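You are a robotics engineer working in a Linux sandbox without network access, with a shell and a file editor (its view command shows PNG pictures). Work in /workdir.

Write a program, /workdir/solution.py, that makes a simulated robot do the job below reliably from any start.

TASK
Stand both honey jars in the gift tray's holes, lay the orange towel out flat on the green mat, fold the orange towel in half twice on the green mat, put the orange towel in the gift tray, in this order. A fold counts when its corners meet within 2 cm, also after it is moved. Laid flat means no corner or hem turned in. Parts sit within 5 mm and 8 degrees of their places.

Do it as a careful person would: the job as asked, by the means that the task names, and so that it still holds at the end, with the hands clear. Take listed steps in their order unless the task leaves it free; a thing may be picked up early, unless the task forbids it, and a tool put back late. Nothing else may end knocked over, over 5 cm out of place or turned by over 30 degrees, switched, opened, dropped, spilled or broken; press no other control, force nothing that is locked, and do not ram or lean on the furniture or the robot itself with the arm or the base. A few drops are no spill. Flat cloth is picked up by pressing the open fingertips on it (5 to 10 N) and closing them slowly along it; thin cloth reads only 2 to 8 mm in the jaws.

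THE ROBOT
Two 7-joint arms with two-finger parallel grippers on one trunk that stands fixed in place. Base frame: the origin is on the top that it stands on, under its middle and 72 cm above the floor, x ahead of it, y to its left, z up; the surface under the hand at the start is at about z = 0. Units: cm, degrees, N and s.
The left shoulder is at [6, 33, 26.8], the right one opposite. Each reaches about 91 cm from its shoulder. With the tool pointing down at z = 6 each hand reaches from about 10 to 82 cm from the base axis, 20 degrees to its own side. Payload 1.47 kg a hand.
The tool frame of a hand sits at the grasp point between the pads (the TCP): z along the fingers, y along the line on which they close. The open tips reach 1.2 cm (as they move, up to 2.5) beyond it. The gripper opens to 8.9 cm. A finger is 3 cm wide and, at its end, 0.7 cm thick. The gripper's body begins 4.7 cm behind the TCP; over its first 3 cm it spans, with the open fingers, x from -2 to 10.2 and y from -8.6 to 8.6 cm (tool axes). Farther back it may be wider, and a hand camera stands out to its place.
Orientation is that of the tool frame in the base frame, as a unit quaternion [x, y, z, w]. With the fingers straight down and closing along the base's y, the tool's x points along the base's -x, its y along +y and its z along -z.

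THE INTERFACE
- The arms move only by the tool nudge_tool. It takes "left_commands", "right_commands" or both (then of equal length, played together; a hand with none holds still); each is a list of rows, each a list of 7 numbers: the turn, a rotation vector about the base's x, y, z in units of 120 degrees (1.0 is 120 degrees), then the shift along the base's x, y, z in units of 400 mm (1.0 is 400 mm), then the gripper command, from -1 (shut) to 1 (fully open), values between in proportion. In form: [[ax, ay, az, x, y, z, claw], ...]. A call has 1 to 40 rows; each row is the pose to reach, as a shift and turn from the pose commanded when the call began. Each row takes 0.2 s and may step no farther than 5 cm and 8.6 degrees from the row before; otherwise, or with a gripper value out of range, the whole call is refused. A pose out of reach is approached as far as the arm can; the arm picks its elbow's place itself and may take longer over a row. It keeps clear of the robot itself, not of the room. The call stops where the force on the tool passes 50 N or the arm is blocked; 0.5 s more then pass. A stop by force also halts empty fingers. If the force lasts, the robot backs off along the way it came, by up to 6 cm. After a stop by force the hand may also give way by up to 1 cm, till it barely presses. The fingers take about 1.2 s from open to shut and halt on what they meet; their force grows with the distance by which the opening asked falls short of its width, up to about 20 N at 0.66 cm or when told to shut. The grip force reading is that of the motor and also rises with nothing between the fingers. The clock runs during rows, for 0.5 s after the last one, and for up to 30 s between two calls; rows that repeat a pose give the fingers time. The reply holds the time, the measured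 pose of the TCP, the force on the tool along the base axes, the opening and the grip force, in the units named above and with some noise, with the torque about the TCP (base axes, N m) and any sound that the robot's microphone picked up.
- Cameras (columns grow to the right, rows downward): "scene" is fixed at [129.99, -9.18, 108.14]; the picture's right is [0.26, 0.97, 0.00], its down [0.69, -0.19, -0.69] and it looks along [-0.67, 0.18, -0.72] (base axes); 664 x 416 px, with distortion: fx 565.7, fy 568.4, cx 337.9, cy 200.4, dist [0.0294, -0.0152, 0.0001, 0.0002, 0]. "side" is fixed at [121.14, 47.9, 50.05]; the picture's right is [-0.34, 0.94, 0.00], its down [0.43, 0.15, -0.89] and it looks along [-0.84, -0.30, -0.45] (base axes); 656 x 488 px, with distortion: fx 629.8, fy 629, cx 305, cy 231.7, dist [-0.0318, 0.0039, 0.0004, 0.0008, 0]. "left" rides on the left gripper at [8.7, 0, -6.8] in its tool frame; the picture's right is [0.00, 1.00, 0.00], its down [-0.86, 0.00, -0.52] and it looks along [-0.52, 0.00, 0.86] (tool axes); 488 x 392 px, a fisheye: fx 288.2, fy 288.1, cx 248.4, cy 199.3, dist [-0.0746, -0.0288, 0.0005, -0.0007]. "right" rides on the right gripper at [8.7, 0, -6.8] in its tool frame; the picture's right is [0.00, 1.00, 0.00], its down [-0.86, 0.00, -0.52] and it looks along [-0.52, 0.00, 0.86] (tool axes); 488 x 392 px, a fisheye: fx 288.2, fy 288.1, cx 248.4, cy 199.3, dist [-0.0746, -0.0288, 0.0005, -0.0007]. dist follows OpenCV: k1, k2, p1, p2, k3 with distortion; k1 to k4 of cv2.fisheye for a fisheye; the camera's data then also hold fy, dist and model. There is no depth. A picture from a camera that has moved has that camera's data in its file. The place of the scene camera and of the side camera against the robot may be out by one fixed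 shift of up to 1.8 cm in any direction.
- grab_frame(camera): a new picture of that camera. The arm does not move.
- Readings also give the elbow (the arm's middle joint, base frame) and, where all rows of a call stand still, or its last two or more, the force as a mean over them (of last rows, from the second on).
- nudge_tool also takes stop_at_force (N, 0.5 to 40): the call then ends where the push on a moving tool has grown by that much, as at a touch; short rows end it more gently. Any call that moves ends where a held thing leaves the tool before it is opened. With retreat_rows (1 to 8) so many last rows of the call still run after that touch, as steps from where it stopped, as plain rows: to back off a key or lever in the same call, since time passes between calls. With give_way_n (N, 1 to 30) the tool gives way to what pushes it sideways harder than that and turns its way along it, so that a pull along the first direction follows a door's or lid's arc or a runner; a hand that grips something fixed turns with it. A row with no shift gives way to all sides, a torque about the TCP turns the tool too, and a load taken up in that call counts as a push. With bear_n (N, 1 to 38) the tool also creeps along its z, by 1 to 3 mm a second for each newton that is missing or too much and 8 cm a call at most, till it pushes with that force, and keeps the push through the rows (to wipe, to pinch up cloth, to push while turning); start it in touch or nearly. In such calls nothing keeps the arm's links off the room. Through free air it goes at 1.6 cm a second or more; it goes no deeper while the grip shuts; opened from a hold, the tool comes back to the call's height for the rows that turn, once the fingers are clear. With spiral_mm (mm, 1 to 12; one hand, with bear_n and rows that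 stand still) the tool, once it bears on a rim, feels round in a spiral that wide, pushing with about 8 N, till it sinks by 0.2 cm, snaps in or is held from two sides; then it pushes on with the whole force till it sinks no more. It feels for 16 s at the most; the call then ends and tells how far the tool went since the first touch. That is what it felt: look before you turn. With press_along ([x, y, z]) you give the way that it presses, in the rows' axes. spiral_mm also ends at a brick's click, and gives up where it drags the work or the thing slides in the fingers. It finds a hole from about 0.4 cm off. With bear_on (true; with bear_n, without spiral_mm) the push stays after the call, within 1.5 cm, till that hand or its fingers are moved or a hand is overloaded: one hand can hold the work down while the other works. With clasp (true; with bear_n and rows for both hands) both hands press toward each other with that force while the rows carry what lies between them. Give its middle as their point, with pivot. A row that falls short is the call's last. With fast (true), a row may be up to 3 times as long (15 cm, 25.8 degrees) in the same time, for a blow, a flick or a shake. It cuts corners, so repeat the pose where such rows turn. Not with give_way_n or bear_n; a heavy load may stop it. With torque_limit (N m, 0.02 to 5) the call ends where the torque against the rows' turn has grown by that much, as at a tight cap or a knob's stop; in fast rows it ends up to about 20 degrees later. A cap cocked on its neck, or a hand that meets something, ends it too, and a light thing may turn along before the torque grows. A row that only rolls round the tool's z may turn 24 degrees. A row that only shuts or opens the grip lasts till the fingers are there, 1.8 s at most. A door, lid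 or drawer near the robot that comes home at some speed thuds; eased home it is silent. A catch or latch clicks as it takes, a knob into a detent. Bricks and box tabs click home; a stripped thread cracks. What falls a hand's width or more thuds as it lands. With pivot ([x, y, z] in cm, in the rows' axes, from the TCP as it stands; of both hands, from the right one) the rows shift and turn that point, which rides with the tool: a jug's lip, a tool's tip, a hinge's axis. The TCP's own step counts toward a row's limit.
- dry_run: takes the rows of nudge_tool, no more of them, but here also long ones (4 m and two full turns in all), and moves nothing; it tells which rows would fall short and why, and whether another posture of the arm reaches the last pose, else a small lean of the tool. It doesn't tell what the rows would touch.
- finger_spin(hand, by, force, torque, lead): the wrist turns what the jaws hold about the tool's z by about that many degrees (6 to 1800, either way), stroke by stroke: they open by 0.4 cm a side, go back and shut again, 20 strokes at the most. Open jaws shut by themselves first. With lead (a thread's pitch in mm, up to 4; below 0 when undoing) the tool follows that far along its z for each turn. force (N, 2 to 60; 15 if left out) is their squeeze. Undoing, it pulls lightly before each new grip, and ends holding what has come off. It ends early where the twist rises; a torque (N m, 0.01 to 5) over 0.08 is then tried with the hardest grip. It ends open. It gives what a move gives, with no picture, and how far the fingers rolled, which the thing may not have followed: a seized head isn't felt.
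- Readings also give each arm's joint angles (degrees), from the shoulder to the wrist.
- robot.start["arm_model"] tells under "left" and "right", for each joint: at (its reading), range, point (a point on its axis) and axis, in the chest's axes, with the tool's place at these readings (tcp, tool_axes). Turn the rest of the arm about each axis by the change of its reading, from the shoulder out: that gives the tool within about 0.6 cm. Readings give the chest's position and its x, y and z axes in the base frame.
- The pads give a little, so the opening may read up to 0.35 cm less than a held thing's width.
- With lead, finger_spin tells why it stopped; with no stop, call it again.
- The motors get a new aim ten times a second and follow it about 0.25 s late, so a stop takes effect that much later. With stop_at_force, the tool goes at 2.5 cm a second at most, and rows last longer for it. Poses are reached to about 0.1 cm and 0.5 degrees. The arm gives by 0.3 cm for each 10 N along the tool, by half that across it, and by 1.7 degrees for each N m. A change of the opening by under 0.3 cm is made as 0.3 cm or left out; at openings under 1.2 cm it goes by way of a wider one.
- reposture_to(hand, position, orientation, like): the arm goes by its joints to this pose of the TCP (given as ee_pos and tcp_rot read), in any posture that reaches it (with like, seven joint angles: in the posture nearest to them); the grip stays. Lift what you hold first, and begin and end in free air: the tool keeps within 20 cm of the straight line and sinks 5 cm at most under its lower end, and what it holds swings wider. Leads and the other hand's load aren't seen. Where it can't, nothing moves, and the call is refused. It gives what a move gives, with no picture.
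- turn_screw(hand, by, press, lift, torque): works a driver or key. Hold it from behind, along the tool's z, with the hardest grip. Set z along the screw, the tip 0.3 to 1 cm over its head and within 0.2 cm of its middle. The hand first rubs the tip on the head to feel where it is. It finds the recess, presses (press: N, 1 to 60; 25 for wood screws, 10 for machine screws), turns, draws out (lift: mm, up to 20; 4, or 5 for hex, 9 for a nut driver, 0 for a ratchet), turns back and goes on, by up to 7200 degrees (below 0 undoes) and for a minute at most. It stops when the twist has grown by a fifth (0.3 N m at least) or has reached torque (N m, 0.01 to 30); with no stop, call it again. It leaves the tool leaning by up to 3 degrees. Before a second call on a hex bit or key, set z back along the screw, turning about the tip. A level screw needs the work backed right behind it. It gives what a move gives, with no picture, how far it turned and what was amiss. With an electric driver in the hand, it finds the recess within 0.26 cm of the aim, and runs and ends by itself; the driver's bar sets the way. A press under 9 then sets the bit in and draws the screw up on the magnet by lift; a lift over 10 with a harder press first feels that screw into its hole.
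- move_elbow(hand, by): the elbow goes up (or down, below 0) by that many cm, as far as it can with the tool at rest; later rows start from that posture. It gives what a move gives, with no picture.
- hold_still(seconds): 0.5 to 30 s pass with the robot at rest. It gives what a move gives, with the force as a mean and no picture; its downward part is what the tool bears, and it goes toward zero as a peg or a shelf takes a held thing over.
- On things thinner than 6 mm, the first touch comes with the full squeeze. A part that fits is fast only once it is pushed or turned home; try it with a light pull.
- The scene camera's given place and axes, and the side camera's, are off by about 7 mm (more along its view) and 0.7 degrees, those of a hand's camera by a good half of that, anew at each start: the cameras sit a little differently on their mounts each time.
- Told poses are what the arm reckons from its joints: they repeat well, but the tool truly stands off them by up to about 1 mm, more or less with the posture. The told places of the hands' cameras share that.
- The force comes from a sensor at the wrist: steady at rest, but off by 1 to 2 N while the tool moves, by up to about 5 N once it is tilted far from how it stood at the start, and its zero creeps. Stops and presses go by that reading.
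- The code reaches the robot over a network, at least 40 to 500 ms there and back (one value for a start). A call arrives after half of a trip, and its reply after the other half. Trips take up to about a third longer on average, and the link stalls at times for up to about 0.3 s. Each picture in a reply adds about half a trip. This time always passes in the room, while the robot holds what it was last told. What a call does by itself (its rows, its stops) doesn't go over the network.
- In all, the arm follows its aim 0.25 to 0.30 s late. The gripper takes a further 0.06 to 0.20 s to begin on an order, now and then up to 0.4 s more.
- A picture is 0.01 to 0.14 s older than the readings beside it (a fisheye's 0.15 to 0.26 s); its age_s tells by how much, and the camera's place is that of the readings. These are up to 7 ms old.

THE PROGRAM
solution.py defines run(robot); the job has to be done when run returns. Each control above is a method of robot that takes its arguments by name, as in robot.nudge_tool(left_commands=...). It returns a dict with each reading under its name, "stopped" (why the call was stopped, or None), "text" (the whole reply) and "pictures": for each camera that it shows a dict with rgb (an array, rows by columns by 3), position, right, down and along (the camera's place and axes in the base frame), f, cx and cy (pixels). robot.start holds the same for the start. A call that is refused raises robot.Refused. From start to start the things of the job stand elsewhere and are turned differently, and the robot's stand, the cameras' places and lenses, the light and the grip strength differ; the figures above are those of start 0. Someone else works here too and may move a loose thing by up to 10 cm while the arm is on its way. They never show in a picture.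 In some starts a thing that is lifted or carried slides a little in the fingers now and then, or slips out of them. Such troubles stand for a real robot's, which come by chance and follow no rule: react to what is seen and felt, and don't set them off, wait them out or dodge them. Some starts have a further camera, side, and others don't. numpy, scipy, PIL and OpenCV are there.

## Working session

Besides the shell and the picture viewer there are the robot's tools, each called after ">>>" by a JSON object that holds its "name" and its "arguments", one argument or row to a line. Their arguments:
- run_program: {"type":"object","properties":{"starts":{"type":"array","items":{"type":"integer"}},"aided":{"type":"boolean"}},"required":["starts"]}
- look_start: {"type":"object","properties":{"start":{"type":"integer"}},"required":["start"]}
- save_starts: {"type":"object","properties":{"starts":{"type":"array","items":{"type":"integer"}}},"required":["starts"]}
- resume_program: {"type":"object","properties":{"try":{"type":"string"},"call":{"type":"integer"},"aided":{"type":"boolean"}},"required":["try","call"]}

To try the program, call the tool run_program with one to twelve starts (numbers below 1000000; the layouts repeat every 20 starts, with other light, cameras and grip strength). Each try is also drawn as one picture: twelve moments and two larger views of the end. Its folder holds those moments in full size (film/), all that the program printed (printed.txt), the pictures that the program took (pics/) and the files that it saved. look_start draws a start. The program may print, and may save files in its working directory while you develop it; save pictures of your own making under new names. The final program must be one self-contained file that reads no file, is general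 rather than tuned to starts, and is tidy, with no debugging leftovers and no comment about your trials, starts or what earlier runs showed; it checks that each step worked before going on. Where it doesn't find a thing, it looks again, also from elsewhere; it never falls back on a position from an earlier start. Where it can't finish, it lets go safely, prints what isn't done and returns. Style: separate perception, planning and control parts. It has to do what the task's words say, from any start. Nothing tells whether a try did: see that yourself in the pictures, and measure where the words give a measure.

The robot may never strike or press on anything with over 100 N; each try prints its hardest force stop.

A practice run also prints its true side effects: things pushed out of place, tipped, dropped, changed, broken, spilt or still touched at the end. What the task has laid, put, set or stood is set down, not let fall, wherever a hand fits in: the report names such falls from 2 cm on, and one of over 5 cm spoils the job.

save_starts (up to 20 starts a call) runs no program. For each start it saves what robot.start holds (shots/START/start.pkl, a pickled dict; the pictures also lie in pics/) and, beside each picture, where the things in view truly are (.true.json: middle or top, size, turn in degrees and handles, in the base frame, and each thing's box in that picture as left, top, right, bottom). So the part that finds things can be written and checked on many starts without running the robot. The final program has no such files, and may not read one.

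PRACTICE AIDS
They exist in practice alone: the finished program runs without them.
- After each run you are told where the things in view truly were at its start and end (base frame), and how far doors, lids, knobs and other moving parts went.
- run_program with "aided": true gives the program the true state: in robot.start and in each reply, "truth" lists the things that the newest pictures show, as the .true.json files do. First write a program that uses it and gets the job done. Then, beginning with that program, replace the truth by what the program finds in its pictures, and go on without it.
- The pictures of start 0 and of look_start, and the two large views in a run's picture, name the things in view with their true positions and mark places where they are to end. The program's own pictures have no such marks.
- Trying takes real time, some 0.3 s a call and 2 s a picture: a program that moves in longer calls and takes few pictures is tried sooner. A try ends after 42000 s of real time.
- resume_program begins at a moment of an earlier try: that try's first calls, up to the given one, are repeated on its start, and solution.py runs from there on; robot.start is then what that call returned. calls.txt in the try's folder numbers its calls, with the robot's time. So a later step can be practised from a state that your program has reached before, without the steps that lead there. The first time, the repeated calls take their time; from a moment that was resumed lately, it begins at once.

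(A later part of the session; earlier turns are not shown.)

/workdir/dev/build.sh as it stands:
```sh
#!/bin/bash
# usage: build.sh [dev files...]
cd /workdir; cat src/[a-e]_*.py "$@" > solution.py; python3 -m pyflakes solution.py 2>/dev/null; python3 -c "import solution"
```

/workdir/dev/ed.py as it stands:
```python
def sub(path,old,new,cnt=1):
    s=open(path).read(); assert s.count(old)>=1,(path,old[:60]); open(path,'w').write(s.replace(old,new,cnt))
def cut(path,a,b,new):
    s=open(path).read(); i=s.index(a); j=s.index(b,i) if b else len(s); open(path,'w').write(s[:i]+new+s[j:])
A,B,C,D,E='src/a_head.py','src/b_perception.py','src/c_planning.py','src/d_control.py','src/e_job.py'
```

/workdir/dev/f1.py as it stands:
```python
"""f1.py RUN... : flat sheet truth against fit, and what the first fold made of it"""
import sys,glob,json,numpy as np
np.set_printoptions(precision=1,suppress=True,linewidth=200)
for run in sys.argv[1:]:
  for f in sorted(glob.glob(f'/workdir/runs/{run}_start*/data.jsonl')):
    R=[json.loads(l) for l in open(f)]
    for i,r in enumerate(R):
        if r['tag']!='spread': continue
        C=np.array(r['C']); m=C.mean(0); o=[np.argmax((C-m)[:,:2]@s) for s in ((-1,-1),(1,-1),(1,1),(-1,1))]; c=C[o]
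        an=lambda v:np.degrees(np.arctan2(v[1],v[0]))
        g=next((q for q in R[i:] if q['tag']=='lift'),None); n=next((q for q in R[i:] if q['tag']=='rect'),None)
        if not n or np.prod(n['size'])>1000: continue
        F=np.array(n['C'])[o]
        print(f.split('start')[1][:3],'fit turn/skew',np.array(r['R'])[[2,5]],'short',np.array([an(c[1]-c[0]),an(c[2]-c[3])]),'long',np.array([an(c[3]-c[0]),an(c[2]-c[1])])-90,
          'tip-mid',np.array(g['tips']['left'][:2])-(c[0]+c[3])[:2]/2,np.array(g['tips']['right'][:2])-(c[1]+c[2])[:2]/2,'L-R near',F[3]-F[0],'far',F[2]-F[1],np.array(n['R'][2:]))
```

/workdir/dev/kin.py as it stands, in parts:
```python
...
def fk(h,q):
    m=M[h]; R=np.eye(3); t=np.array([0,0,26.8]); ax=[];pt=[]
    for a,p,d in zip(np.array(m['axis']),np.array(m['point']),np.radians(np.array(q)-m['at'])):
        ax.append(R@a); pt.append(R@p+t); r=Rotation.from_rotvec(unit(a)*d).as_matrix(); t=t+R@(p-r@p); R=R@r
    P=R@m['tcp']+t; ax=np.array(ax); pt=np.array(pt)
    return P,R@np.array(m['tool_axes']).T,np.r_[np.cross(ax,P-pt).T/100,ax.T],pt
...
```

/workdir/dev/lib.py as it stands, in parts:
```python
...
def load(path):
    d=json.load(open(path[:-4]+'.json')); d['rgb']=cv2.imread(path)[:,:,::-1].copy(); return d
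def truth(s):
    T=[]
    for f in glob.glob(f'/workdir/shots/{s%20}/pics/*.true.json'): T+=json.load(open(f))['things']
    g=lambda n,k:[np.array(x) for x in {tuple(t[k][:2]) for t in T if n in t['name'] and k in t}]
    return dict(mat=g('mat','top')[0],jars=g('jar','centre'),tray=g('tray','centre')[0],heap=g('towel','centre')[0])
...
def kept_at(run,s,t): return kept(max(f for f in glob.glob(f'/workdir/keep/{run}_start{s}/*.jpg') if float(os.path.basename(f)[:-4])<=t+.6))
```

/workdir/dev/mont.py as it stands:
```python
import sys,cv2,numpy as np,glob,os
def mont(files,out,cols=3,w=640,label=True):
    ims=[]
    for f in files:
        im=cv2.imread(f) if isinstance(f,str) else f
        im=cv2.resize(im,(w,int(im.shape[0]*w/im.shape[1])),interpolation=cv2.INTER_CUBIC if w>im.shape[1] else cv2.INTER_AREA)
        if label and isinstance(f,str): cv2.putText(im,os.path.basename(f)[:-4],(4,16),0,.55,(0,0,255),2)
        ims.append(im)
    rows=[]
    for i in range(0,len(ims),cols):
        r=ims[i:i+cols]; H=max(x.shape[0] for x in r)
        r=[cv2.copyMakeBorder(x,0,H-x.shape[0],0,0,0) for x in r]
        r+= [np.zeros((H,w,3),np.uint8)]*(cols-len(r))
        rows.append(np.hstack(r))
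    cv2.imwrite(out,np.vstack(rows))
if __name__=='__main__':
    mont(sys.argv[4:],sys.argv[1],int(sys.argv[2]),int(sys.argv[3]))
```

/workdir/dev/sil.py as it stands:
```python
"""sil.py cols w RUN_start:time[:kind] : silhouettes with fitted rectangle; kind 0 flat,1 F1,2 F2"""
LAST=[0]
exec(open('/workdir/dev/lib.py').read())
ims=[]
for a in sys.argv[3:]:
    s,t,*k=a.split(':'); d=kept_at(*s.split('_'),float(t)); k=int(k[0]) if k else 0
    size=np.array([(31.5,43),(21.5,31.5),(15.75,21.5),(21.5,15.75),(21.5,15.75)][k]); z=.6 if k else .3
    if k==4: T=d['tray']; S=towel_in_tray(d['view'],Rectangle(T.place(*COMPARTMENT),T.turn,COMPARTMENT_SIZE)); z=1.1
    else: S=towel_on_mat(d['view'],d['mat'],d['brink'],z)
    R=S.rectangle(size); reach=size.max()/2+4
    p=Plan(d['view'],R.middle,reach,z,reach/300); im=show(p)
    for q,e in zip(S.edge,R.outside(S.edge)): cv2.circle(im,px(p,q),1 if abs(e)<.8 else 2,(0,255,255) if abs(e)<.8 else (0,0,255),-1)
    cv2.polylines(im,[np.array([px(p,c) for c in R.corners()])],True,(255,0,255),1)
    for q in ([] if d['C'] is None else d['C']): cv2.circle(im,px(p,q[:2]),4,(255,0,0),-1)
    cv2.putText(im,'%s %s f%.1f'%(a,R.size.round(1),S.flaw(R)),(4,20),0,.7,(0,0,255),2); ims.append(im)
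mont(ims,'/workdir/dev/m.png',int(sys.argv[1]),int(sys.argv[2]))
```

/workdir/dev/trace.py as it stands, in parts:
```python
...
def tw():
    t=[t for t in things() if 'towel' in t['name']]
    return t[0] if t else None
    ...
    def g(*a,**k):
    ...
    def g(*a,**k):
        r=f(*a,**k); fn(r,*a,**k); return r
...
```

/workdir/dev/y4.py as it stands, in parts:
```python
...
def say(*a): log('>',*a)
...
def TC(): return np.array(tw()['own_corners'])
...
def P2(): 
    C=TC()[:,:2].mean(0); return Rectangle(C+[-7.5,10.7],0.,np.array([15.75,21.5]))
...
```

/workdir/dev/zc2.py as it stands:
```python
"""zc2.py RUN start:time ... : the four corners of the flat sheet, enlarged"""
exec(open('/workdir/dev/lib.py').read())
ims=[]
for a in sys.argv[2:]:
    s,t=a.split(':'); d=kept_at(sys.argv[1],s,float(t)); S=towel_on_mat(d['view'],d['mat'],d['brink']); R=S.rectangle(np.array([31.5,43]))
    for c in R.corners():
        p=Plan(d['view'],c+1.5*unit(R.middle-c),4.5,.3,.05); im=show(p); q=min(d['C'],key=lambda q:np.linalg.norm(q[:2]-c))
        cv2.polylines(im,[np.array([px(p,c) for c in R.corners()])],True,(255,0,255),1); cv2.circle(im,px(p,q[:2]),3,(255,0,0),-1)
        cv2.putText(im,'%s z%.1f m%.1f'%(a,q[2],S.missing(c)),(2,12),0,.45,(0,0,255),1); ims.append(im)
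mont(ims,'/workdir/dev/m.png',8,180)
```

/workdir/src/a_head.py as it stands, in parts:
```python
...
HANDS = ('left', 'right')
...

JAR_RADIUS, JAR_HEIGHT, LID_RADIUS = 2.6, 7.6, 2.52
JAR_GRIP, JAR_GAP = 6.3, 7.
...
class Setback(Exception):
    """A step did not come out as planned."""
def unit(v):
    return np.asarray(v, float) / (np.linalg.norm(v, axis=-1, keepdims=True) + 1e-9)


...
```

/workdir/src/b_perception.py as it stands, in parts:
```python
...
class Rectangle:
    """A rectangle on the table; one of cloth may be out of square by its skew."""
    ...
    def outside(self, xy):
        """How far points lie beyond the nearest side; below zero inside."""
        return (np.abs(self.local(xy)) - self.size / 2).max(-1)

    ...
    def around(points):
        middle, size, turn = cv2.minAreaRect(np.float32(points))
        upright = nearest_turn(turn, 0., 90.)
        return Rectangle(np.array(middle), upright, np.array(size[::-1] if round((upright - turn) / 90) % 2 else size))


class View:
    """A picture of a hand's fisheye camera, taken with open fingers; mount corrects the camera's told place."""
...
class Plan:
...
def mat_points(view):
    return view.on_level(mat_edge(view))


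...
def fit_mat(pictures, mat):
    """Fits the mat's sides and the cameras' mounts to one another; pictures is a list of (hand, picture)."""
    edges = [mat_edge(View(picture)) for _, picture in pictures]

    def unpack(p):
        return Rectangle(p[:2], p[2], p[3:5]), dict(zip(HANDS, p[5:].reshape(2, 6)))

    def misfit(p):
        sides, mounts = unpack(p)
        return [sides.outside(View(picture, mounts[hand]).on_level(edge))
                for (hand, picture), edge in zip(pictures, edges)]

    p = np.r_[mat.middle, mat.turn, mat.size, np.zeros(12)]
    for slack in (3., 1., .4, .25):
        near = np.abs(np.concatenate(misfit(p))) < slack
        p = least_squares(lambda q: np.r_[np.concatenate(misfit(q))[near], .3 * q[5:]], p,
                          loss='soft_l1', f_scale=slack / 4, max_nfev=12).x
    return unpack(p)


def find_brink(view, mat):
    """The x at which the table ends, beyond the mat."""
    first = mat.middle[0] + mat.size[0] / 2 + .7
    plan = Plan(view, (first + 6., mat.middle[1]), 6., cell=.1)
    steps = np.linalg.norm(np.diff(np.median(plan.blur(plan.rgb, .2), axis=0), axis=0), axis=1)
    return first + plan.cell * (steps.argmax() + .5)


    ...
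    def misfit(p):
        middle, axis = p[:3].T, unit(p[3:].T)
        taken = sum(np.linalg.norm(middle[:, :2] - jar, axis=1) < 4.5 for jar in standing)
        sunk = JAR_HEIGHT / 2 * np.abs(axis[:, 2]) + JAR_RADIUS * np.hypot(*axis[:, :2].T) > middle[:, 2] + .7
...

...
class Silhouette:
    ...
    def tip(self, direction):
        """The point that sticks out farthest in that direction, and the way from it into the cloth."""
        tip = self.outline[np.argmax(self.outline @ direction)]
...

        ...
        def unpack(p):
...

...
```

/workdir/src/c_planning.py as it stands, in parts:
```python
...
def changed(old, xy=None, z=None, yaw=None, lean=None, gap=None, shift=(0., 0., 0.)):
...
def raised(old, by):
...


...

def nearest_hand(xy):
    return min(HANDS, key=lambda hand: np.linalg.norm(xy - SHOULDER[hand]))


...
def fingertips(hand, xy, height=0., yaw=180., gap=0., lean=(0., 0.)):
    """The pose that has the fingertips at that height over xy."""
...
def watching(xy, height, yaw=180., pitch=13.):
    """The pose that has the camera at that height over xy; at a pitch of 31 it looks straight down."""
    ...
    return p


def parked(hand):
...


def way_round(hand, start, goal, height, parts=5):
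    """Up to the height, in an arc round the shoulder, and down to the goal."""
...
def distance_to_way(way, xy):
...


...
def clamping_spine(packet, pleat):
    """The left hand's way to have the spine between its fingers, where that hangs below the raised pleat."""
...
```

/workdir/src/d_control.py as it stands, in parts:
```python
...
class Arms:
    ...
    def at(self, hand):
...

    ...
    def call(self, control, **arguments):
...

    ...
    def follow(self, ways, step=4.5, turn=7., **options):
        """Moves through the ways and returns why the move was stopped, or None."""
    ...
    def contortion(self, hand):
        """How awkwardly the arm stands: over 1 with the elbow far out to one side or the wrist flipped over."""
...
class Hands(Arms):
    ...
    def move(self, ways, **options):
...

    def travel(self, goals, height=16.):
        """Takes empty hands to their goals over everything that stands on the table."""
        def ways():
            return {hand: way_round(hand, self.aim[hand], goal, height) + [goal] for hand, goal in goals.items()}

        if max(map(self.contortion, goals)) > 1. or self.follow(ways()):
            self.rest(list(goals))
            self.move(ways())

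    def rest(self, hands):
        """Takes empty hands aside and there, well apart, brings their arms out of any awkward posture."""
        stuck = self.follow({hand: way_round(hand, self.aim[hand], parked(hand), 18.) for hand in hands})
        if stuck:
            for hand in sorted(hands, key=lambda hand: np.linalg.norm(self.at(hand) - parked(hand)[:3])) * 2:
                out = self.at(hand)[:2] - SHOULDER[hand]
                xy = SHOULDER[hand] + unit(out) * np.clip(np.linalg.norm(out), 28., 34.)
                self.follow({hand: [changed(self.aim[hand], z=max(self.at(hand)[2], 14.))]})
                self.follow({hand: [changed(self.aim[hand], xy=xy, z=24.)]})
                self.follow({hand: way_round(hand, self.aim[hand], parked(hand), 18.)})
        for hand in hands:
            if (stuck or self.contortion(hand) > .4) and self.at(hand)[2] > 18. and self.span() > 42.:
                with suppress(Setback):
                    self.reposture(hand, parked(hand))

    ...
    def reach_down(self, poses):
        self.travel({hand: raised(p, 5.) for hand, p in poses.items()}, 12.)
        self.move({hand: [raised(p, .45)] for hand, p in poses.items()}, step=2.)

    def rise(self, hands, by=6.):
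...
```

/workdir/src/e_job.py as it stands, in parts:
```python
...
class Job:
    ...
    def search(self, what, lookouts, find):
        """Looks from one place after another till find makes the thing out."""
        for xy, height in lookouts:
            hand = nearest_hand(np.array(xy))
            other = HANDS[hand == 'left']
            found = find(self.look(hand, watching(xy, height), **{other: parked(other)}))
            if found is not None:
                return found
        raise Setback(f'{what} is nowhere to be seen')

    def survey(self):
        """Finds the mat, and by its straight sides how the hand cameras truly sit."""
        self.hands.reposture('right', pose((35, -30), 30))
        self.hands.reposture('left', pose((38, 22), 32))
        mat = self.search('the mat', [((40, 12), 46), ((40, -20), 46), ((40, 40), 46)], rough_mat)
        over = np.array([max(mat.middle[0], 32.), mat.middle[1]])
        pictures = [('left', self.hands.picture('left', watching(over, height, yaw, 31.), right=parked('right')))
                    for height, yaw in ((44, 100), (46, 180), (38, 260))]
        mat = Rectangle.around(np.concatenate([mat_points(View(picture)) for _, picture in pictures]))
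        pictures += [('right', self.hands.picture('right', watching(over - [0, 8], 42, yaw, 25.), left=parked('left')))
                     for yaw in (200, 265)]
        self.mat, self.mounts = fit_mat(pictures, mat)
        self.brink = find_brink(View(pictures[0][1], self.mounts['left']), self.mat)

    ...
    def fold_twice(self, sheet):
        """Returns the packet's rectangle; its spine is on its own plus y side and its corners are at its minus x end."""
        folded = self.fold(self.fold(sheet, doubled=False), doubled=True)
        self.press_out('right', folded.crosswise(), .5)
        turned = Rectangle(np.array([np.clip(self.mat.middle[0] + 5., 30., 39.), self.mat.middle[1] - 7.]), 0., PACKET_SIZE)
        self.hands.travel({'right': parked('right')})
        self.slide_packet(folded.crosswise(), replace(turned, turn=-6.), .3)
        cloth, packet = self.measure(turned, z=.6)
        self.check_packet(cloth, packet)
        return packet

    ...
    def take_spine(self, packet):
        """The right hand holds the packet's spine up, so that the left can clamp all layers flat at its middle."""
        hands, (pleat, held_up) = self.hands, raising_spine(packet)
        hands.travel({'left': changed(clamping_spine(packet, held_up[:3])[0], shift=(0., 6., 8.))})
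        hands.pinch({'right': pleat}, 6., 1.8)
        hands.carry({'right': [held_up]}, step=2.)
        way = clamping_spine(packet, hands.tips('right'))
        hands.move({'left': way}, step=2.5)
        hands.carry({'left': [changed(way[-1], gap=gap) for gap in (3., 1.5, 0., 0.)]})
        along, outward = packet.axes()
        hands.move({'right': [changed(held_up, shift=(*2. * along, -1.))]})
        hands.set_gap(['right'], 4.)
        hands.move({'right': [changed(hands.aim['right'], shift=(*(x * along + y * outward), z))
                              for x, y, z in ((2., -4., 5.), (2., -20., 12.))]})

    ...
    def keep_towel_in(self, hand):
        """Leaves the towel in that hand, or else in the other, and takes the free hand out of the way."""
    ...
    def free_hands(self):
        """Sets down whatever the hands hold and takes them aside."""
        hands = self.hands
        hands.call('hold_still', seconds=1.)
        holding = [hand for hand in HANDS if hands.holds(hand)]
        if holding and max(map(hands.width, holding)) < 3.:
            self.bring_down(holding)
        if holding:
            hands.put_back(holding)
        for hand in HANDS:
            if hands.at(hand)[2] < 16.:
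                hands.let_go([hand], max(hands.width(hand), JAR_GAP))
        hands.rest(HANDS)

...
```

```bash
cd /workdir && cat > /tmp/e.py <<'EOF'
exec(open('dev/ed.py').read())
cut(B,'    p = np.r_[mat.middle, mat.turn, mat.size, np.zeros(12)]','def find_brink','''    p = np.r_[mat.middle, mat.turn, mat.size, np.zeros(12)]
    size = np.sort(MAT_SIZE)[np.argsort(mat.size)]
    for slack in (3., 1., .5, .25):
        p = least_squares(lambda q: np.r_[slack * np.tanh(np.concatenate(misfit(q)) / slack), 6. * (q[3:5] - size), 1.5 * q[5:]],
                          p, max_nfev=12).x
    return unpack(p)


''')
sub(A,'JAR_RADIUS, JAR_HEIGHT,','MAT_SIZE = 46., 51.\nJAR_RADIUS, JAR_HEIGHT,')
EOF
python3 /tmp/e.py; cat > dev/t20.py <<'EOF'
exec(open('/workdir/dev/lib.py').read())
for k in sorted(glob.glob('runs/%s_start*'%sys.argv[1])):
    s=int(k.split('start')[1]); fs=[f for f in sorted(glob.glob(k+'/pics/*.png')) if '/000_' not in f][:9]
    P=[(f.split('_')[-1][:-4],load(f)) for f in fs]; out=[]
    for sel in eval(sys.argv[2]):
        pics=[P[i] for i in sel]; m=Rectangle.around(np.concatenate([mat_points(View(p)) for _,p in P[1:4]])); m,mo=fit_mat(pics,m)
        e=np.concatenate([m.outside(mat_points(View(p,mo[h]))) for h,p in pics])
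        out+=[m.middle-truth(s)['mat'],'%.2f'%m.turn,m.size,'in %.2f'%np.mean(np.abs(e)<.15),'|']
    print(s,*out,mo['left'])
EOF
time python3 dev/t20.py 100 "[[1,2,3,4,5],[0,1,2,3,4,5,6,8]]"
```

```text
100 [0.11 0.01] -0.15 [45.95 50.96] in 0.76 | [ 0.11 -0.01] 0.04 [45.93 50.94] in 0.77 | [ 0.    0.07 -0.83 -0.04  0.16  0.48]
101 [-0.07 -0.  ] 0.33 [45.97 51.  ] in 0.81 | [-0.06 -0.03] 0.13 [45.91 50.94] in 0.82 | [ 0.08  0.31 -0.35 -0.02  0.43 -0.08]
102 [-0.13 -0.07] 0.03 [45.98 51.  ] in 0.83 | [-0.12 -0.09] -0.08 [45.93 50.95] in 0.83 | [ 0.12  0.26 -0.09  0.15 -0.06 -0.13]
103 [ 0.02 -0.01] 0.01 [46.04 51.03] in 0.81 | [ 0.03 -0.  ] 0.01 [46.01 51.03] in 0.81 | [ 0.01  0.6   1.33  0.35  0.28 -0.41]
104 [ 0.08 -0.02] -0.33 [46.02 50.99] in 0.75 | [ 0.08 -0.03] -0.21 [45.99 50.97] in 0.78 | [-0.12  0.13 -0.26  0.19 -0.08 -0.11]
107 [ 0.08 -0.22] -0.15 [45.98 51.01] in 0.61 | [ 0.08 -0.18] -0.33 [45.98 51.05] in 0.64 | [ 0.03  0.22 -0.06  0.23  0.29 -0.19]
109 [0.1  0.01] -0.06 [45.98 51.02] in 0.85 | [0.09 0.  ] 0.04 [45.96 50.99] in 0.85 | [-0.1   0.22  0.16  0.49 -0.38 -0.05]
111 [ 0.02 -0.06] -0.15 [45.96 50.99] in 0.62 | [ 0.01 -0.06] -0.01 [45.96 51.  ] in 0.64 | [-0.1   0.18 -0.34 -0.05  0.24  0.38]
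113 [-0.   0.1] 0.16 [45.99 51.01] in 0.82 | [0.   0.08] 0.07 [45.95 50.98] in 0.84 | [ 0.16  0.18 -0.17 -0.13  0.13 -0.02]
116 [0.07 0.17] -0.03 [45.97 51.01] in 0.67 | [0.08 0.13] 0.08 [45.93 50.97] in 0.69 | [ 0.38 -0.03 -0.28  0.39 -0.58  0.17]
117 [ 0.03 -0.08] 0.09 [45.99 50.99] in 0.69 | [ 0.04 -0.06] -0.02 [45.98 50.98] in 0.73 | [ 0.13  0.14 -0.32  0.21  0.06  0.08]
119 [0.11 0.05] -0.05 [45.95 50.97] in 0.72 | [0.11 0.04] -0.04 [45.96 50.98] in 0.71 | [-0.06  0.04 -0.4   0.11 -0.   -0.13]
real	0m9.223s
user	0m17.189s
sys	0m0.097s
```

```bash
cd /workdir && cat > /tmp/e.py <<'EOF'
exec(open('dev/ed.py').read())
sub(E,"watching(over, height, yaw, 31.), right=parked('right')))\n                    for height, yaw in ((44, 100), (46, 180), (38, 260))]","watching(over + [0, y], height, yaw, pitch), right=parked('right')))\n                    for y, height, yaw, pitch in ((-7, 42, 100, 31), (0, 46, 180, 20), (11, 40, 260, 25))]")
EOF
python3 /tmp/e.py
for s in 119 116 100 109; do echo == $s; grep -E "stop:" runs/100_start$s/log.txt | grep -v "two sides" | sed -E 's/ w[0-9.]+//g; s/; the commanded[a-z ]*/ /; s/ +/ /g' | cut -c1-330 | head -5; done; grep -n -i -E "force" runs/100_start119/calls.txt | grep -v stop_at | tail -3 | cut -c1-400; cat runs/100_start119/printed.txt | tail -3
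```

```text
== 119
 389.2 stop: fell short l[35.5,4.4,17.8] r[36.9,-6.3,9.8] goal [36.4 -5.7 8. 89.2 0. 0. 4.5] [129 21 -90 139 36 45 104]
 390.6 stop: stopped in row 4 (left hand): the force on the tool passed its limit at 63 N (the readings are from after the l[35.7,3.6,19.7] r[36.7,-6.7,16.6] goal [ 31. -51.1 28. 180. 0. 0. 8.9] [ 143 26 -109 135 34 60 104]
 409.1 stop: fell short l[35.5,4.6,18.7] r[36.9,-6.0,10.9] goal [36.4 -5.7 8. 89.2 0. 0. 4.5] [ 5 -2 36 140 6 39 127]
 412.9 stop: fell short l[35.9,4.0,20.6] r[36.6,-6.9,15.3] goal [36.9 -6. 16.9 88.6 -0.6 3.3 7. ] [ 5 -8 34 137 9 51 125]
 414.7 stop: stopped in row 1 (left hand): the force on the tool passed its limit at 91 N (the readings are from after the l[35.8,4.1,20.3] r[37.0,-5.5,17.3] goal [ 31. 51.1 28. 180. 0. 0. 8.9] [ 31. -51.1 28. 180. 0. 0. 8.9] [ 20 -22 26 146 7 37 39] [ 6 -10 33 136 11 50 123]
== 116
 460.0 stop: fell short l[21.8,17.6,33.4] r[23.6,7.5,23.9] goal [ 23. 7.7 8.5 180. 0. 0. 0. ] [-71 7 138 120 -2 66 70]
 465.0 stop: stopped in row 3 (left hand): the force on the tool passed its limit at 50 N (the readings are from after the l[22.3,17.7,33.3] r[24.4,7.1,30.3] goal [ 31. 51.1 28. 180. 0. 0. 8.9] [ 31. -51.1 28. 180. 0. 0. 8.9] [ 27 -63 14 146 6 85 34] [-69 10 137 112 -4 76 70]
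 467.2 stop: stopped in row 3 (right hand): the force on the tool passed its limit at 55 N (the readings are from after the l[24.7,15.1,28.4] r[26.0,4.9,27.8] goal [ 26.4 13.8 24. 179.3 13.1 -0.4 8.9] [ 28 -62 15 156 9 70 32]
== 100
 392.8 stop: stopped in row 23 (left hand): the arm was blocked [30.6,22.8,4.2] r[27.8,-6.3,2.6] goal [ 27.8 25.6 2.8 180. 0. 0. 0. ] [ 27.8 -6.4 2.8 180. 0. 0. 0. ] [-23 -26 59 170 50 29 -13] [ -7 4 56 155 -9 23 57]
 534.6 stop: fell short l[41.1,0.7,18.6] r[41.6,-10.1,9.4] goal [41.5 -9.6 8. 88.5 0. 0. 4.5] [112 20 -81 137 34 44 98]
 535.8 stop: stopped in row 3 (left hand): the force on the tool passed its limit at 54 N (the readings are from after the l[41.4,-0.6,22.0] r[40.7,-11.7,13.8] goal [ 31. -51.1 28. 180. 0. 0. 8.9] [125 20 -98 134 28 56 104]
 554.7 stop: fell short l[41.4,-0.1,21.6] r[41.8,-10.9,12.4] goal [41.5 -9.6 8. 88.5 0. 0. 4.5] [ 4 -1 27 136 3 44 119]
 558.5 stop: fell short l[41.9,-0.7,24.1] r[41.4,-11.8,16.4] goal [ 41.8 -10.9 18.4 90.3 -0.7 1.6 7. ] [ 4 -5 26 132 3 55 119]
== 109
 66.0 stop: stopped in row 9 (left hand): the held thing left the tool [26.6,43.1,11.9] r[31.0,-51.1,28.1] goal [ 19.8 46.2 11.8 223.6 -8.7 -8.3 0. ] [-46 -31 18 162 12 61 0]
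 572.0 stop: stopped in row 19 (left hand): the arm was blocked [24.3,28.8,2.9] r[21.7,-1.8,2.6] goal [ 22.3 29.9 3.1 180. -16.6 3.2 0. ] [ 21.6 -2. 2.8 180. 0. 0. 0. ] [-34 -28 58 171 36 47 -13] [-38 -13 107 153 31 26 40]
Not done, because dev limit: lay the towel flat, fold it twice and put it in the tray
```

```bash
cd /workdir && cat > /tmp/k.py <<'EOF'
__name__='x'
exec(open('/workdir/dev/kin.py').read())
for l,r in (([-23,-26,59,170,50,29,-13],[-7,4,56,155,-9,23,57]),([-34,-28,58,171,36,47,-13],[-38,-13,107,153,31,26,40])):
    for h,q in zip(HANDS,(l,r)): P,R,J,pt=fk(h,q); print(h,P.round(),*pt[[1,3,4,5]].round())
EOF
python3 /tmp/k.py; grep -E "^ 3(6|7|8|9)[0-9]\." runs/100_start100/log.txt | sed -E 's/ o[01]\..*//; s/ +/ /g' | cut -c1-200; grep -nE " 3[6-9][0-9]\.[0-9]" runs/100_start100/calls.txt | cut -c1-150 | tail -12
```

```text
left [31. 23.  4.] [ 6. 33. 27.] [-2. 25. 54.] [22. 22. 28.] [22. 22. 28.]
right [28. -6.  3.] [  6. -33.  27.] [ 11. -29.  56.] [ 24. -13.  27.] [ 24. -13.  27.]
left [24. 29.  3.] [ 6. 33. 27.] [-1. 23. 54.] [23. 26. 28.] [23. 26. 28.]
right [21. -2.  3.] [  6. -33.  27.] [  3. -24.  55.] [16. -7. 27.] [16. -7. 27.]
 360.5 stretch 33.51 l[30.0,26.4,36.4] w0.31 r[30.0,-7.4,36.5] w0.31 C[[26.0,-11.5,9.6],[30.0,-7.9,33.2],[30.8,26.3,34.1],[29.7,29.9,10.9]]
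 360.5 take_long_hem 33.51
 370.5 let_go l[67.4,26.3,9.3] w4.02 r[67.4,-7.2,3.3] w0.27 C[[41.1,-11.6,0.4],[67.4,-7.6,0.0],[64.3,27.8,-6.5],[43.6,29.9,0.1]]
 373.9 rectangle R([56.6 9.4] -0.7 [31.5 42.4] -1.9)
 382.2 let_go l[45.0,25.6,2.6] w0.00 r[67.4,-7.2,9.3] w4.02 C[[41.1,-11.6,0.4],[65.0,-9.7,-3.5],[64.3,28.0,-6.4],[43.8,29.8,0.1]]
 392.8 stop: stopped in row 23 (left hand): the arm was blocked; the commanded pose is now the measured one l[30.6,22.8,4.2] w0.00 r[27.8,-6.3,2.6] w0.00 goal [ 27.8 25.6 2.8 180. 0. 0. 0. ] [ 27.8 -6
 394.1 stroke l[30.6,22.7,10.2] w0.00 r[27.9,-6.3,8.6] w0.00 C[[25.8,-11.5,0.4],[56.4,-11.7,0.4],[58.9,30.1,0.1],[29.4,30.0,0.1]]
 398.6 rectangle R([42.2 9.5] -1.6 [31.2 43.1] -1.8)
 398.6 flaw 0.95
139:139 374.1 s grab_frame
140:140 377.7 s nudge_tool
141:141 379.0 s nudge_tool
142:142 380.0 s nudge_tool
143:143 381.1 s nudge_tool
144:144 382.2 s nudge_tool
145:145 385.7 s nudge_tool
146:146 387.1 s nudge_tool
147:147 392.8 s nudge_tool
148:148 394.1 s nudge_tool
149:149 398.6 s nudge_tool
150:150 398.8 s grab_frame
```

```bash
cd /workdir && ls runs/100_start100/film/ | tr '\n' ' '; python3 - <<'EOF'
import sys,glob,cv2
sys.path.insert(0,'dev'); from mont import mont
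fs=sorted(glob.glob('runs/100_start100/film/*.png')); mont([cv2.imread(f) for f in (fs[7],fs[8],'start0/pics/000_side.png')],'dev/m.png',3,560)
EOF
```

```text
00_0s.png 01_27s.png 02_57s.png 03_79s.png 04_104s.png 05_139s.png 06_183s.png 07_244s.png 08_309s.png 09_368s.png 10_463s.png 11_560s.png 
```

View /workdir/dev/m.png

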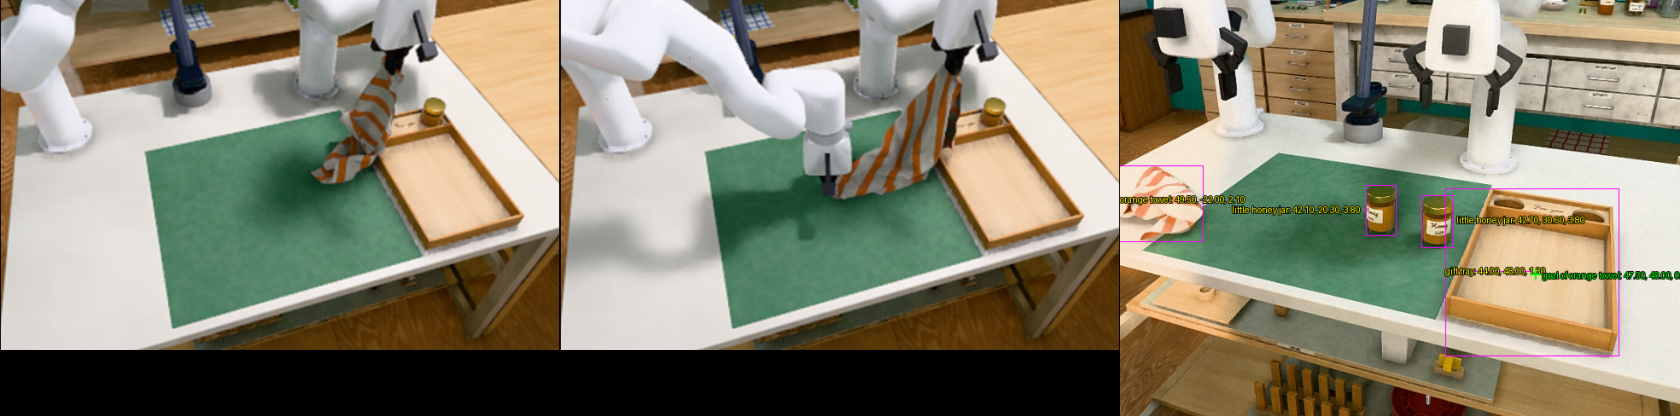

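```bash
cd /workdir && cat > /tmp/e.py <<'EOF'
exec(open('dev/ed.py').read())
cut(D,'    def travel','        stuck = self.follow','''    def is_in_the_way(self, hand, way, room):
        return distance_to_way([self.aim[other_than(hand)], *way], self.at(hand)[:2]) < room

    def travel(self, goals, height=16.):
        """Takes empty hands to their goals over everything that stands on the table; an idle hand makes room."""
        def ways():
            return {hand: way_round(hand, self.aim[hand], goal, height) + [goal] for hand, goal in goals.items()}

        for other in set(HANDS) - set(goals):
            if self.aim[other][6] > 2. and self.is_in_the_way(other, *ways().values(), 27.):
                self.rest([other])
            elif self.is_in_the_way(other, *ways().values(), 13.):
                raise Setback('the hands are in the way of each other')
        if max(map(self.contortion, goals)) > 1. or self.follow(ways()):
            self.rest(list(goals))
            self.move(ways())

    def raise_elbows(self, hands):
        for hand in hands:
            if self.contortion(hand) > .25:
                with suppress(Setback):
                    self.call('move_elbow', hand=hand, by=15.)

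    def rest(self, hands):
        """Takes empty hands aside and there, well apart, brings their arms out of any awkward posture."""
        apart = {hand: (self.at(hand) - self.at(other_than(hand)))[:2] for hand in hands}
        if any(np.linalg.norm(offset) < 16. for offset in apart.values()):
            self.follow({hand: [changed(self.aim[hand], shift=(*7. * unit(offset), 0.))] for hand, offset in apart.items()},
                        step=.5, stop_at_force=12.)
''')
sub(D,'''        self.travel({hand: raised(p, 5.) for hand, p in poses.items()}, 12.)
''','''        self.travel({hand: raised(p, 5.) for hand, p in poses.items()}, 12.)
        self.raise_elbows(poses)
''')
sub(C,'def nearest_hand','''def other_than(hand):
    return HANDS[hand == 'left']


def nearest_hand''')
s=open(E).read().replace("HANDS[hand == 'left']","other_than(hand)"); open(E,'w').write(s)
sub(E,"""        hands.travel({'left': changed(clamping_spine(packet, held_up[:3])[0], shift=(0., 6., 8.))})
""","")
sub(E,"""        hands.move({'left': way}, step=2.5)
""","""        hands.travel({'left': changed(way[0], shift=(0., 9., 8.))})
        hands.move({'left': way}, step=2.5)
""")
sub(E,"""        self.hands.travel({'right': parked('right')})
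        self.slide_packet""","""        self.slide_packet""")
sub(E,"""        if holding and max(map(hands.width, holding)) < 3.:
""","""        if holding and max(map(hands.width, holding)) < 3.:
            if len(holding) == 1:
                self.keep_towel_in(*holding)
""")
EOF
python3 /tmp/e.py; sed -n 1,45p dev/y4.py; cat dev/q.py dev/l.sh; for a in 104:392 117:687 102:440; do grep -E " ${a#*:}\.[0-9] s grab|$(( ${a#*:}+1 ))\.[0-9] s grab" runs/100_start${a%:*}/calls.txt; done
```

```text
# ---- resume harness: each queue entry is a python snippet
def say(*a): log('>',*a)
def restore(name):
    import glob
    d=pickle.load(open(sorted(glob.glob(f'/workdir/keep/{name}/*.pkl'))[-1],'rb'))
    J.mounts,J.mat,J.tray,J.brink=d['mounts'],Rectangle(**d['mat']),Rectangle(**d['tray']),d['brink']
def _run(robot):
    Q=json.load(open('/workdir/dev/queue.json')); P=Q.pop(0); json.dump(Q,open('/workdir/dev/queue.json','w'))
    J=globals()['J']=Job(robot); H=globals()['H']=J.hands; H.call('hold_still',seconds=.5)
    try: exec(P,globals())
    except Setback as e: say('!!',e)
def TC(): return np.array(tw()['own_corners'])
def show(tag):
    C=TC(); say(tag,'spread %.1f'%max(np.linalg.norm(a-b) for a in C for b in C),'at',C[3,:2],str(np.round(C-[*C[3,:2],0],1).tolist()).replace(' ',''),'w %.2f %.2f'%(H.width('left'),H.width('right')))
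def P2(): 
    C=TC()[:,:2].mean(0); return Rectangle(C+[-7.5,10.7],0.,np.array([15.75,21.5]))
def jog(outer,gap,by,force=2.,y=1.8,hand='right',roll=0.,steps=2):
    C=TC(); edge=C[:,0].max(); at=np.array([edge+outer-gap/2,C[:,1].mean()+y])
    H.reach_down({hand:fingertips(hand,at,.4,270. if hand=='right' else 90.,gap,lean=(roll,0.)),})
    for k in range(steps):
        g=H.aim[hand][6]; H.follow({hand:[changed(H.aim[hand],gap=x) for x in np.linspace(g,g-by/steps,3)]},bear_n=force,press_along=[0,0,-1]); show('jog')
    H.rise([hand]); show('up')
def flat():
    C=TC()[:,:2]; cloth,R=J.measure(Rectangle(C.mean(0),0.,np.array([31.5,43.])))
    u=(C[0]-C[1]+C[3]-C[2])/2; v=(C[0]-C[3]+C[1]-C[2])/2
    say('flat',fmt(R),'true shear %.1f'%np.degrees(np.arcsin(unit(u)@unit(v))),'diag %.1f %.1f'%(np.linalg.norm(C[0]-C[2]),np.linalg.norm(C[1]-C[3]))); return R
def unshear(R,by,force=4.):
    s=-np.sign(R.skew); a,b=R.place(-12*s,17),R.place(12*s,-17); d=unit(b-a)
    yaw=nearest_turn(bearing(d)+90,180.)
    H.reach_down({'left':fingertips('left',a,0.,yaw),'right':fingertips('right',b,0.,yaw)})
    H.follow({h:[H.aim[h]]*3+[changed(H.aim[h],shift=(*(k*d*by/2),0.))]*2 for h,k in zip(HANDS,(-1,1))},step=.3,bear_n=force,press_along=[0,0,-1])
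    C=TC(); say('pulled diag %.1f %.1f'%(np.linalg.norm(C[0]-C[2]),np.linalg.norm(C[1]-C[3])),H.readings['left_wrist_force'],H.readings['right_wrist_force'])
    H.rise(HANDS)
def sweep(h,y=1.8,hand='right',x0=-18.,x1=1.,roll=0.):
    C=TC(); edge=C[:,0].max(); Y=C[:,1].mean()+y
    a,b=(fingertips(hand,(edge+x,Y),h,270. if hand=='right' else 90.,0.,lean=(roll,0.)) for x in (x0,x1))
    H.reach_down({hand:a}); H.move({hand:[a,(a*2+b)/3]},step=.8); show('third'); H.move({hand:[b]},step=.8); H.rise([hand]); show('swept top %.1f'%tw()['top_z'])
def pull(by,x=-7.,y=1.8,hand='right',yaw=270.,gap=3.8,up=1.):
    C=TC(); edge=C[:,0].max(); Y=C[:,1].mean()+y
    H.reach_down({hand:fingertips(hand,(edge+x,Y),.4,yaw,gap)})
    H.follow({hand:[changed(H.aim[hand],gap=g) for g in np.linspace(gap,1.3,7)]},bear_n=5.); H.set_gap([hand],0.); show('pinched')
    H.move({hand:[raised(H.aim[hand],up),changed(H.aim[hand],shift=(by,0,up)),changed(H.aim[hand],shift=(by,0,.3))]},step=.8); show('pulled')
    H.let_go([hand],3.); show('free top %.1f'%tw()['top_z'])
def endview():
import sys,json; json.dump(sys.argv[1:],open('/workdir/dev/queue.json','w'))
#!/bin/bash
# l.sh N [pattern]: experiment lines of the last N tries
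cd /workdir; for d in $(ls -dtr runs/* | tail -n $1); do grep -E "^ *[0-9.]+ +(>|stop:)|Error" $d/log.txt | grep -E "${2:-.}" | sed -E 's/^ *[0-9.]+ +>? ?//' | cut -c1-220; done
149 392.8 s grab_frame
235 687.6 s grab_frame
173 440.9 s grab_frame
```

```bash
cd /workdir && python3 - <<'EOF'
s=open('dev/y4.py').read(); i=s.index('def P2')
open('dev/y5.py','w').write(s[:i]+'''
def hems(): C=TC(); return np.array([abs(C[0,1]-C[1,1]),abs(C[2,1]-C[3,1])])
def base():
    global B0; C=TC(); B0=np.array([np.median(C[:,0]),C[:,1].mean()]); say('corners',str(C.tolist()))
def trial(y,gap=5.,force=11.,rows=7,inset=1.4,pitch=0.,drag=(0.,0.),pre=(),twist=0.,name=''):
    at=B0+[-inset,y]; p=fingertips('right',at,0.,180.,gap,lean=(pitch,0.)); before=hems(); c0=TC()[:,0]
    H.reach_down({'right':p}); a=H.aim['right']; k=dict(bear_n=force,press_along=[0,0,-1])
    way=[changed(a,gap=g) for g in pre]
    if twist: way+=[a,a]+[changed(a,yaw=180+twist*s) for s in (1,-1,0)]
    d=np.r_[drag,0.]
    if any(drag): way+=[a,a,a,changed(a,shift=.2*d)]
    way+=[changed(a,gap=g,shift=(.2+.8*f)*d) for g,f in zip(np.linspace(gap,1.8,rows),np.linspace(0,1,rows))]
    H.follow({'right':way},**k); mid=hems(); top=tw()['top_z']; dx=TC()[:,0]-c0
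    a=H.aim['right']; H.follow({'right':[changed(a,gap=g,shift=-f*d) for g,f in zip(np.linspace(1.8,gap+.3,5),np.linspace(0,1,5))]},bear_n=6.,press_along=[0,0,-1])
    H.rise(['right'],3.); say(name,'y',y,'shrink',before-mid,'dx',dx,'left',before-hems())
''')
EOF
dev/build.sh dev/trace.py dev/y5.py
T="base();trial(-10.5,name='base');trial(-5.25,drag=(-2.5,0),name='drag');trial(5.25,rows=21,name='slow');trial(10.5,force=17,name='17N');trial(0,pre=(5,5,5,4.2,5.4,4.2,5.4),name='wiggle');base()"
python3 dev/q.py "restore('100_start104');$T" "restore('100_start102');$T" "restore('100_start117');$T"
```

```text
(no output)
```

>>> {"name": "resume_program", "arguments": {
  "try": "100_start104",
  "call": 149,
  "aided": true
}}

```text
start 104: the program ran to its end; ended at 468 s after 27 calls; force stops 0; side effects: none; picture: runs/101_start104/film.png
truly, at the start (base frame, cm): little honey jar middle [43.5, 16.2, 3.8], turned 70.0 degrees; little honey jar middle [38.8, 24.8, 3.8], turned 79.0 degrees; orange towel middle [49.5, -27.0, 2.1], its own corners [[38.7, -36.2, 0.6], [40.2, -27.8, 0.1], [61.4, -21.7, 0.7], [45.2, -31.2, 5.6]], 20% lying open; green mat top [40.0, 5.5, 0.0], turned 90.0 degrees; gift tray top [47.5, 43.0, 0.5], turned 90.0 degrees; gift tray middle [44.0, 43.0, 1.8], turned 90.0 degrees
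truly, at the end (base frame, cm): little honey jar middle [29.9, 35.9, 4.3], turned 101.0 degrees; little honey jar middle [30.0, 49.9, 4.3], turned 127.0 degrees; orange towel middle [45.5, 0.9, 0.3], its own corners [[56.0, -14.3, 1.2], [55.8, 14.6, 0.4], [55.7, 16.0, 0.5], [55.2, -12.1, 0.7]], 49% lying open; green mat top [40.0, 5.5, 0.0], turned 90.0 degrees; gift tray top [47.5, 43.0, 0.5], turned 90.0 degrees; gift tray middle [44.0, 43.0, 1.8], turned 90.0 degrees; hive feeder middle [37.0, 18.2, -26.3], turned 90.0 degrees; hive board middle [28.5, -3.0, -30.9], turned 90.0 degrees
```

```bash
cd /workdir; dev/l.sh 1
```

```text
corners [[54.0, -16.0, 1.5], [53.8, 15.3, 0.4], [54.1, 16.4, 0.3], [53.3, -14.1, 0.9]]
base y -10.5 shrink [2.7 2.5] dx [0.3 0.7 0.5 0.2] left [1.1 1.1]
drag y -5.25 shrink [4.3 4. ] dx [-0.1  0.1  0.2 -0.6] left [-0.2 -0.1]
slow y 5.25 shrink [3.8 3.7] dx [1.9 0.1 1.  1.6] left [1.9 1.9]
17N y 10.5 shrink [0.6 0.8] dx [0.  0.9 0.5 0.1] left [-0.6 -0.6]
wiggle y 0 shrink [1.8 1.5] dx [1.5 0.8 0.8 1.3] left [0.2 0.1]
corners [[56.0, -14.3, 1.2], [55.8, 14.6, 0.4], [55.7, 16.0, 0.5], [55.2, -12.1, 0.7]]
```

```bash
cd /workdir && cat > dev/f2.py <<'EOF'
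"""f2.py RUN... : pinches of the second fold"""
import sys,glob,json,numpy as np
np.set_printoptions(precision=1,suppress=True,linewidth=200)
for run in sys.argv[1:]:
  for f in sorted(glob.glob(f'/workdir/runs/{run}_start*/data.jsonl')):
    R=[json.loads(l) for l in open(f)]; top=None
    for i,r in enumerate(R):
        if r['tag']=='spread': top=[0,1] if r['C'][0][1]>r['C'][2][1] else [2,3]
        if r['tag']!='lift' or R[i-1]['tag']!='sides': continue
        p=next(q for q in R[i::-1] if q['tag']=='rect'); g=next(q for q in R[i::-1] if q['tag']=='gather'); L=[top,[j for j in range(4) if j not in top]]
        P,G,U=(np.array(q['C']) for q in (p,g,r)); tip=np.array(g['tips']['right'])
        w=lambda C:np.array([np.ptp(C[l,1]) for l in L])
        print(f.split('start')[1][:3],int(r['t']),'ok' if r['ok'] else '--','w %.2f %.2f'%tuple(r['w'].values()),'inset',np.array([P[l,0].mean()-tip[0] for l in L]),'off',np.array([tip[1]-P[l,1].mean() for l in L]),'width',w(P),'gather',w(P)-w(G),'lift',w(P)-w(U))
EOF
python3 dev/f2.py 073 100; python3 - <<'EOF'
exec(open('/workdir/dev/lib.py').read())
ims=[]
for s,t in ((104,413.5),(102,460.9),(117,709.9),(117,774.9),(113,358.5),(100,504),(104,458.9),(117,906)):
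    d=kept_at('100',s,t); im=d['cam']['rgb'][130:340,130:370,::-1].copy(); cv2.putText(im,'%d %d %s'%(s,t,d['hand']),(2,12),0,.45,(0,0,255),1); ims.append(im)
mont(ims,'dev/m.png',4,400)
EOF
```

```text
61/ 418 ok w 0.44 0.40 inset [0.6 0.8] off [ 0.2 -0.7] width [31.2 31.2] gather [5.  4.1] lift [8.2 7.3]
69/ 406 ok w 0.40 0.43 inset [1.  1.2] off [ 0.3 -0.7] width [30.9 31.4] gather [5.  4.2] lift [8.2 7.4]
71/ 438 -- w 0.47 1.21 inset [1.2 1.3] off [ 0.7 -0.2] width [31.3 31.5] gather [4.1 4. ] lift [7.1 6.7]
71/ 477 ok w 0.43 0.43 inset [1.  1.1] off [ 0.9 -0.1] width [31.3 31.2] gather [5.  4.1] lift [8.6 7.7]
73/ 417 ok w 0.28 0.44 inset [0.9 1.1] off [ 0.6 -0.4] width [31.1 30.8] gather [5.  3.8] lift [8.7 7.6]
100 502 ok w 0.27 0.39 inset [0.7 1. ] off [ 0.8 -0.6] width [29.8 30.9] gather [4.6 4.2] lift [8.  7.6]
102 460 -- w 0.23 0.27 inset [0.5 1.3] off [ 1.1 -0.1] width [31.2 31.1] gather [3.5 3.1] lift [6.2 4.4]
102 512 ok w 0.42 0.42 inset [1.1 1.2] off [1.7 0.7] width [29.6 30.8] gather [5.  4.4] lift [8.4 7.8]
103 398 -- w 0.36 1.24 inset [ 1.  -0.7] off [-1.   0.6] width [31.  31.2] gather [3.8 4.1] lift [7.  6.2]
104 413 -- w 0.24 0.24 inset [0.7 0.5] off [ 0.1 -1.4] width [31.3 30.5] gather [3.3 1.7] lift [5.6 2. ]
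104 458 -- w 0.24 0.44 inset [ 1.3 -0. ] off [ 0.5 -0.8] width [27.5 30.4] gather [5.  4.1] lift [8.1 7.3]
104 518 -- w 0.24 0.36 inset [ 1.3 -0.1] off [ 0.7 -0.6] width [27.2 30.8] gather [3.7 4. ] lift [7.2 7.4]
104 575 -- w 0.24 0.40 inset [ 1.2 -0. ] off [ 0.1 -0.8] width [27.6 30.8] gather [3.8 4. ] lift [7.7 7.8]
104 631 -- w 0.36 1.24 inset [1.1 0. ] off [-0.1 -0.8] width [28.2 30.7] gather [3.5 3.6] lift [5.1 3.9]
113 358 ok w 0.27 0.44 inset [0.9 1.3] off [ 0.4 -0.2] width [30.9 31.3] gather [5.2 4.5] lift [8.7 8.1]
117 709 -- w 0.29 0.24 inset [1.2 1. ] off [ 0.3 -0.2] width [31.  31.3] gather [3.6 3.7] lift [5.7 4.6]
117 774 -- w 0.41 0.29 inset [0.9 0.4] off [0.1 0.1] width [30.3 31.3] gather [3. 3.] lift [5.  3.1]
117 839 -- w 0.41 0.29 inset [1.2 0.6] off [-0.4 -0.1] width [27.2 30.3] gather [2.8 2.3] lift [6.1 5.3]
117 901 ok w 0.41 0.36 inset [1.4 0.8] off [-0.4  0.1] width [27.  29.9] gather [4.4 2.9] lift [7.6 6. ]
119 357 ok w 0.28 0.52 inset [1.5 1.4] off [ 0.2 -0.3] width [31.3 31.2] gather [4.6 4.5] lift [7.7 7.5]
```

View /workdir/dev/m.png

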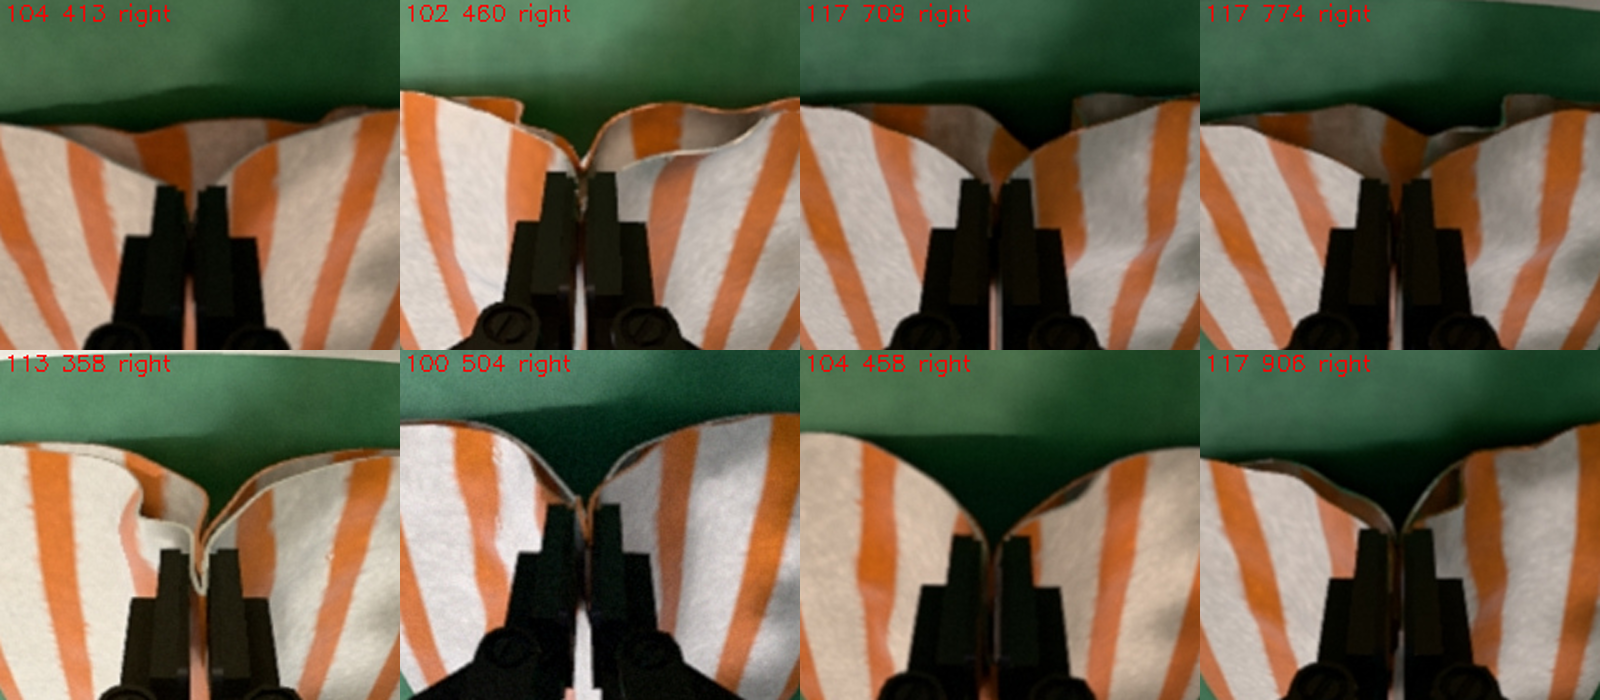

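```bash
cd /workdir; python3 dev/sil.py 6 300 100_109:383 100_117:321 100_111:265 100_111:290 100_104:287 100_117:578
```

```text
(no output)
```

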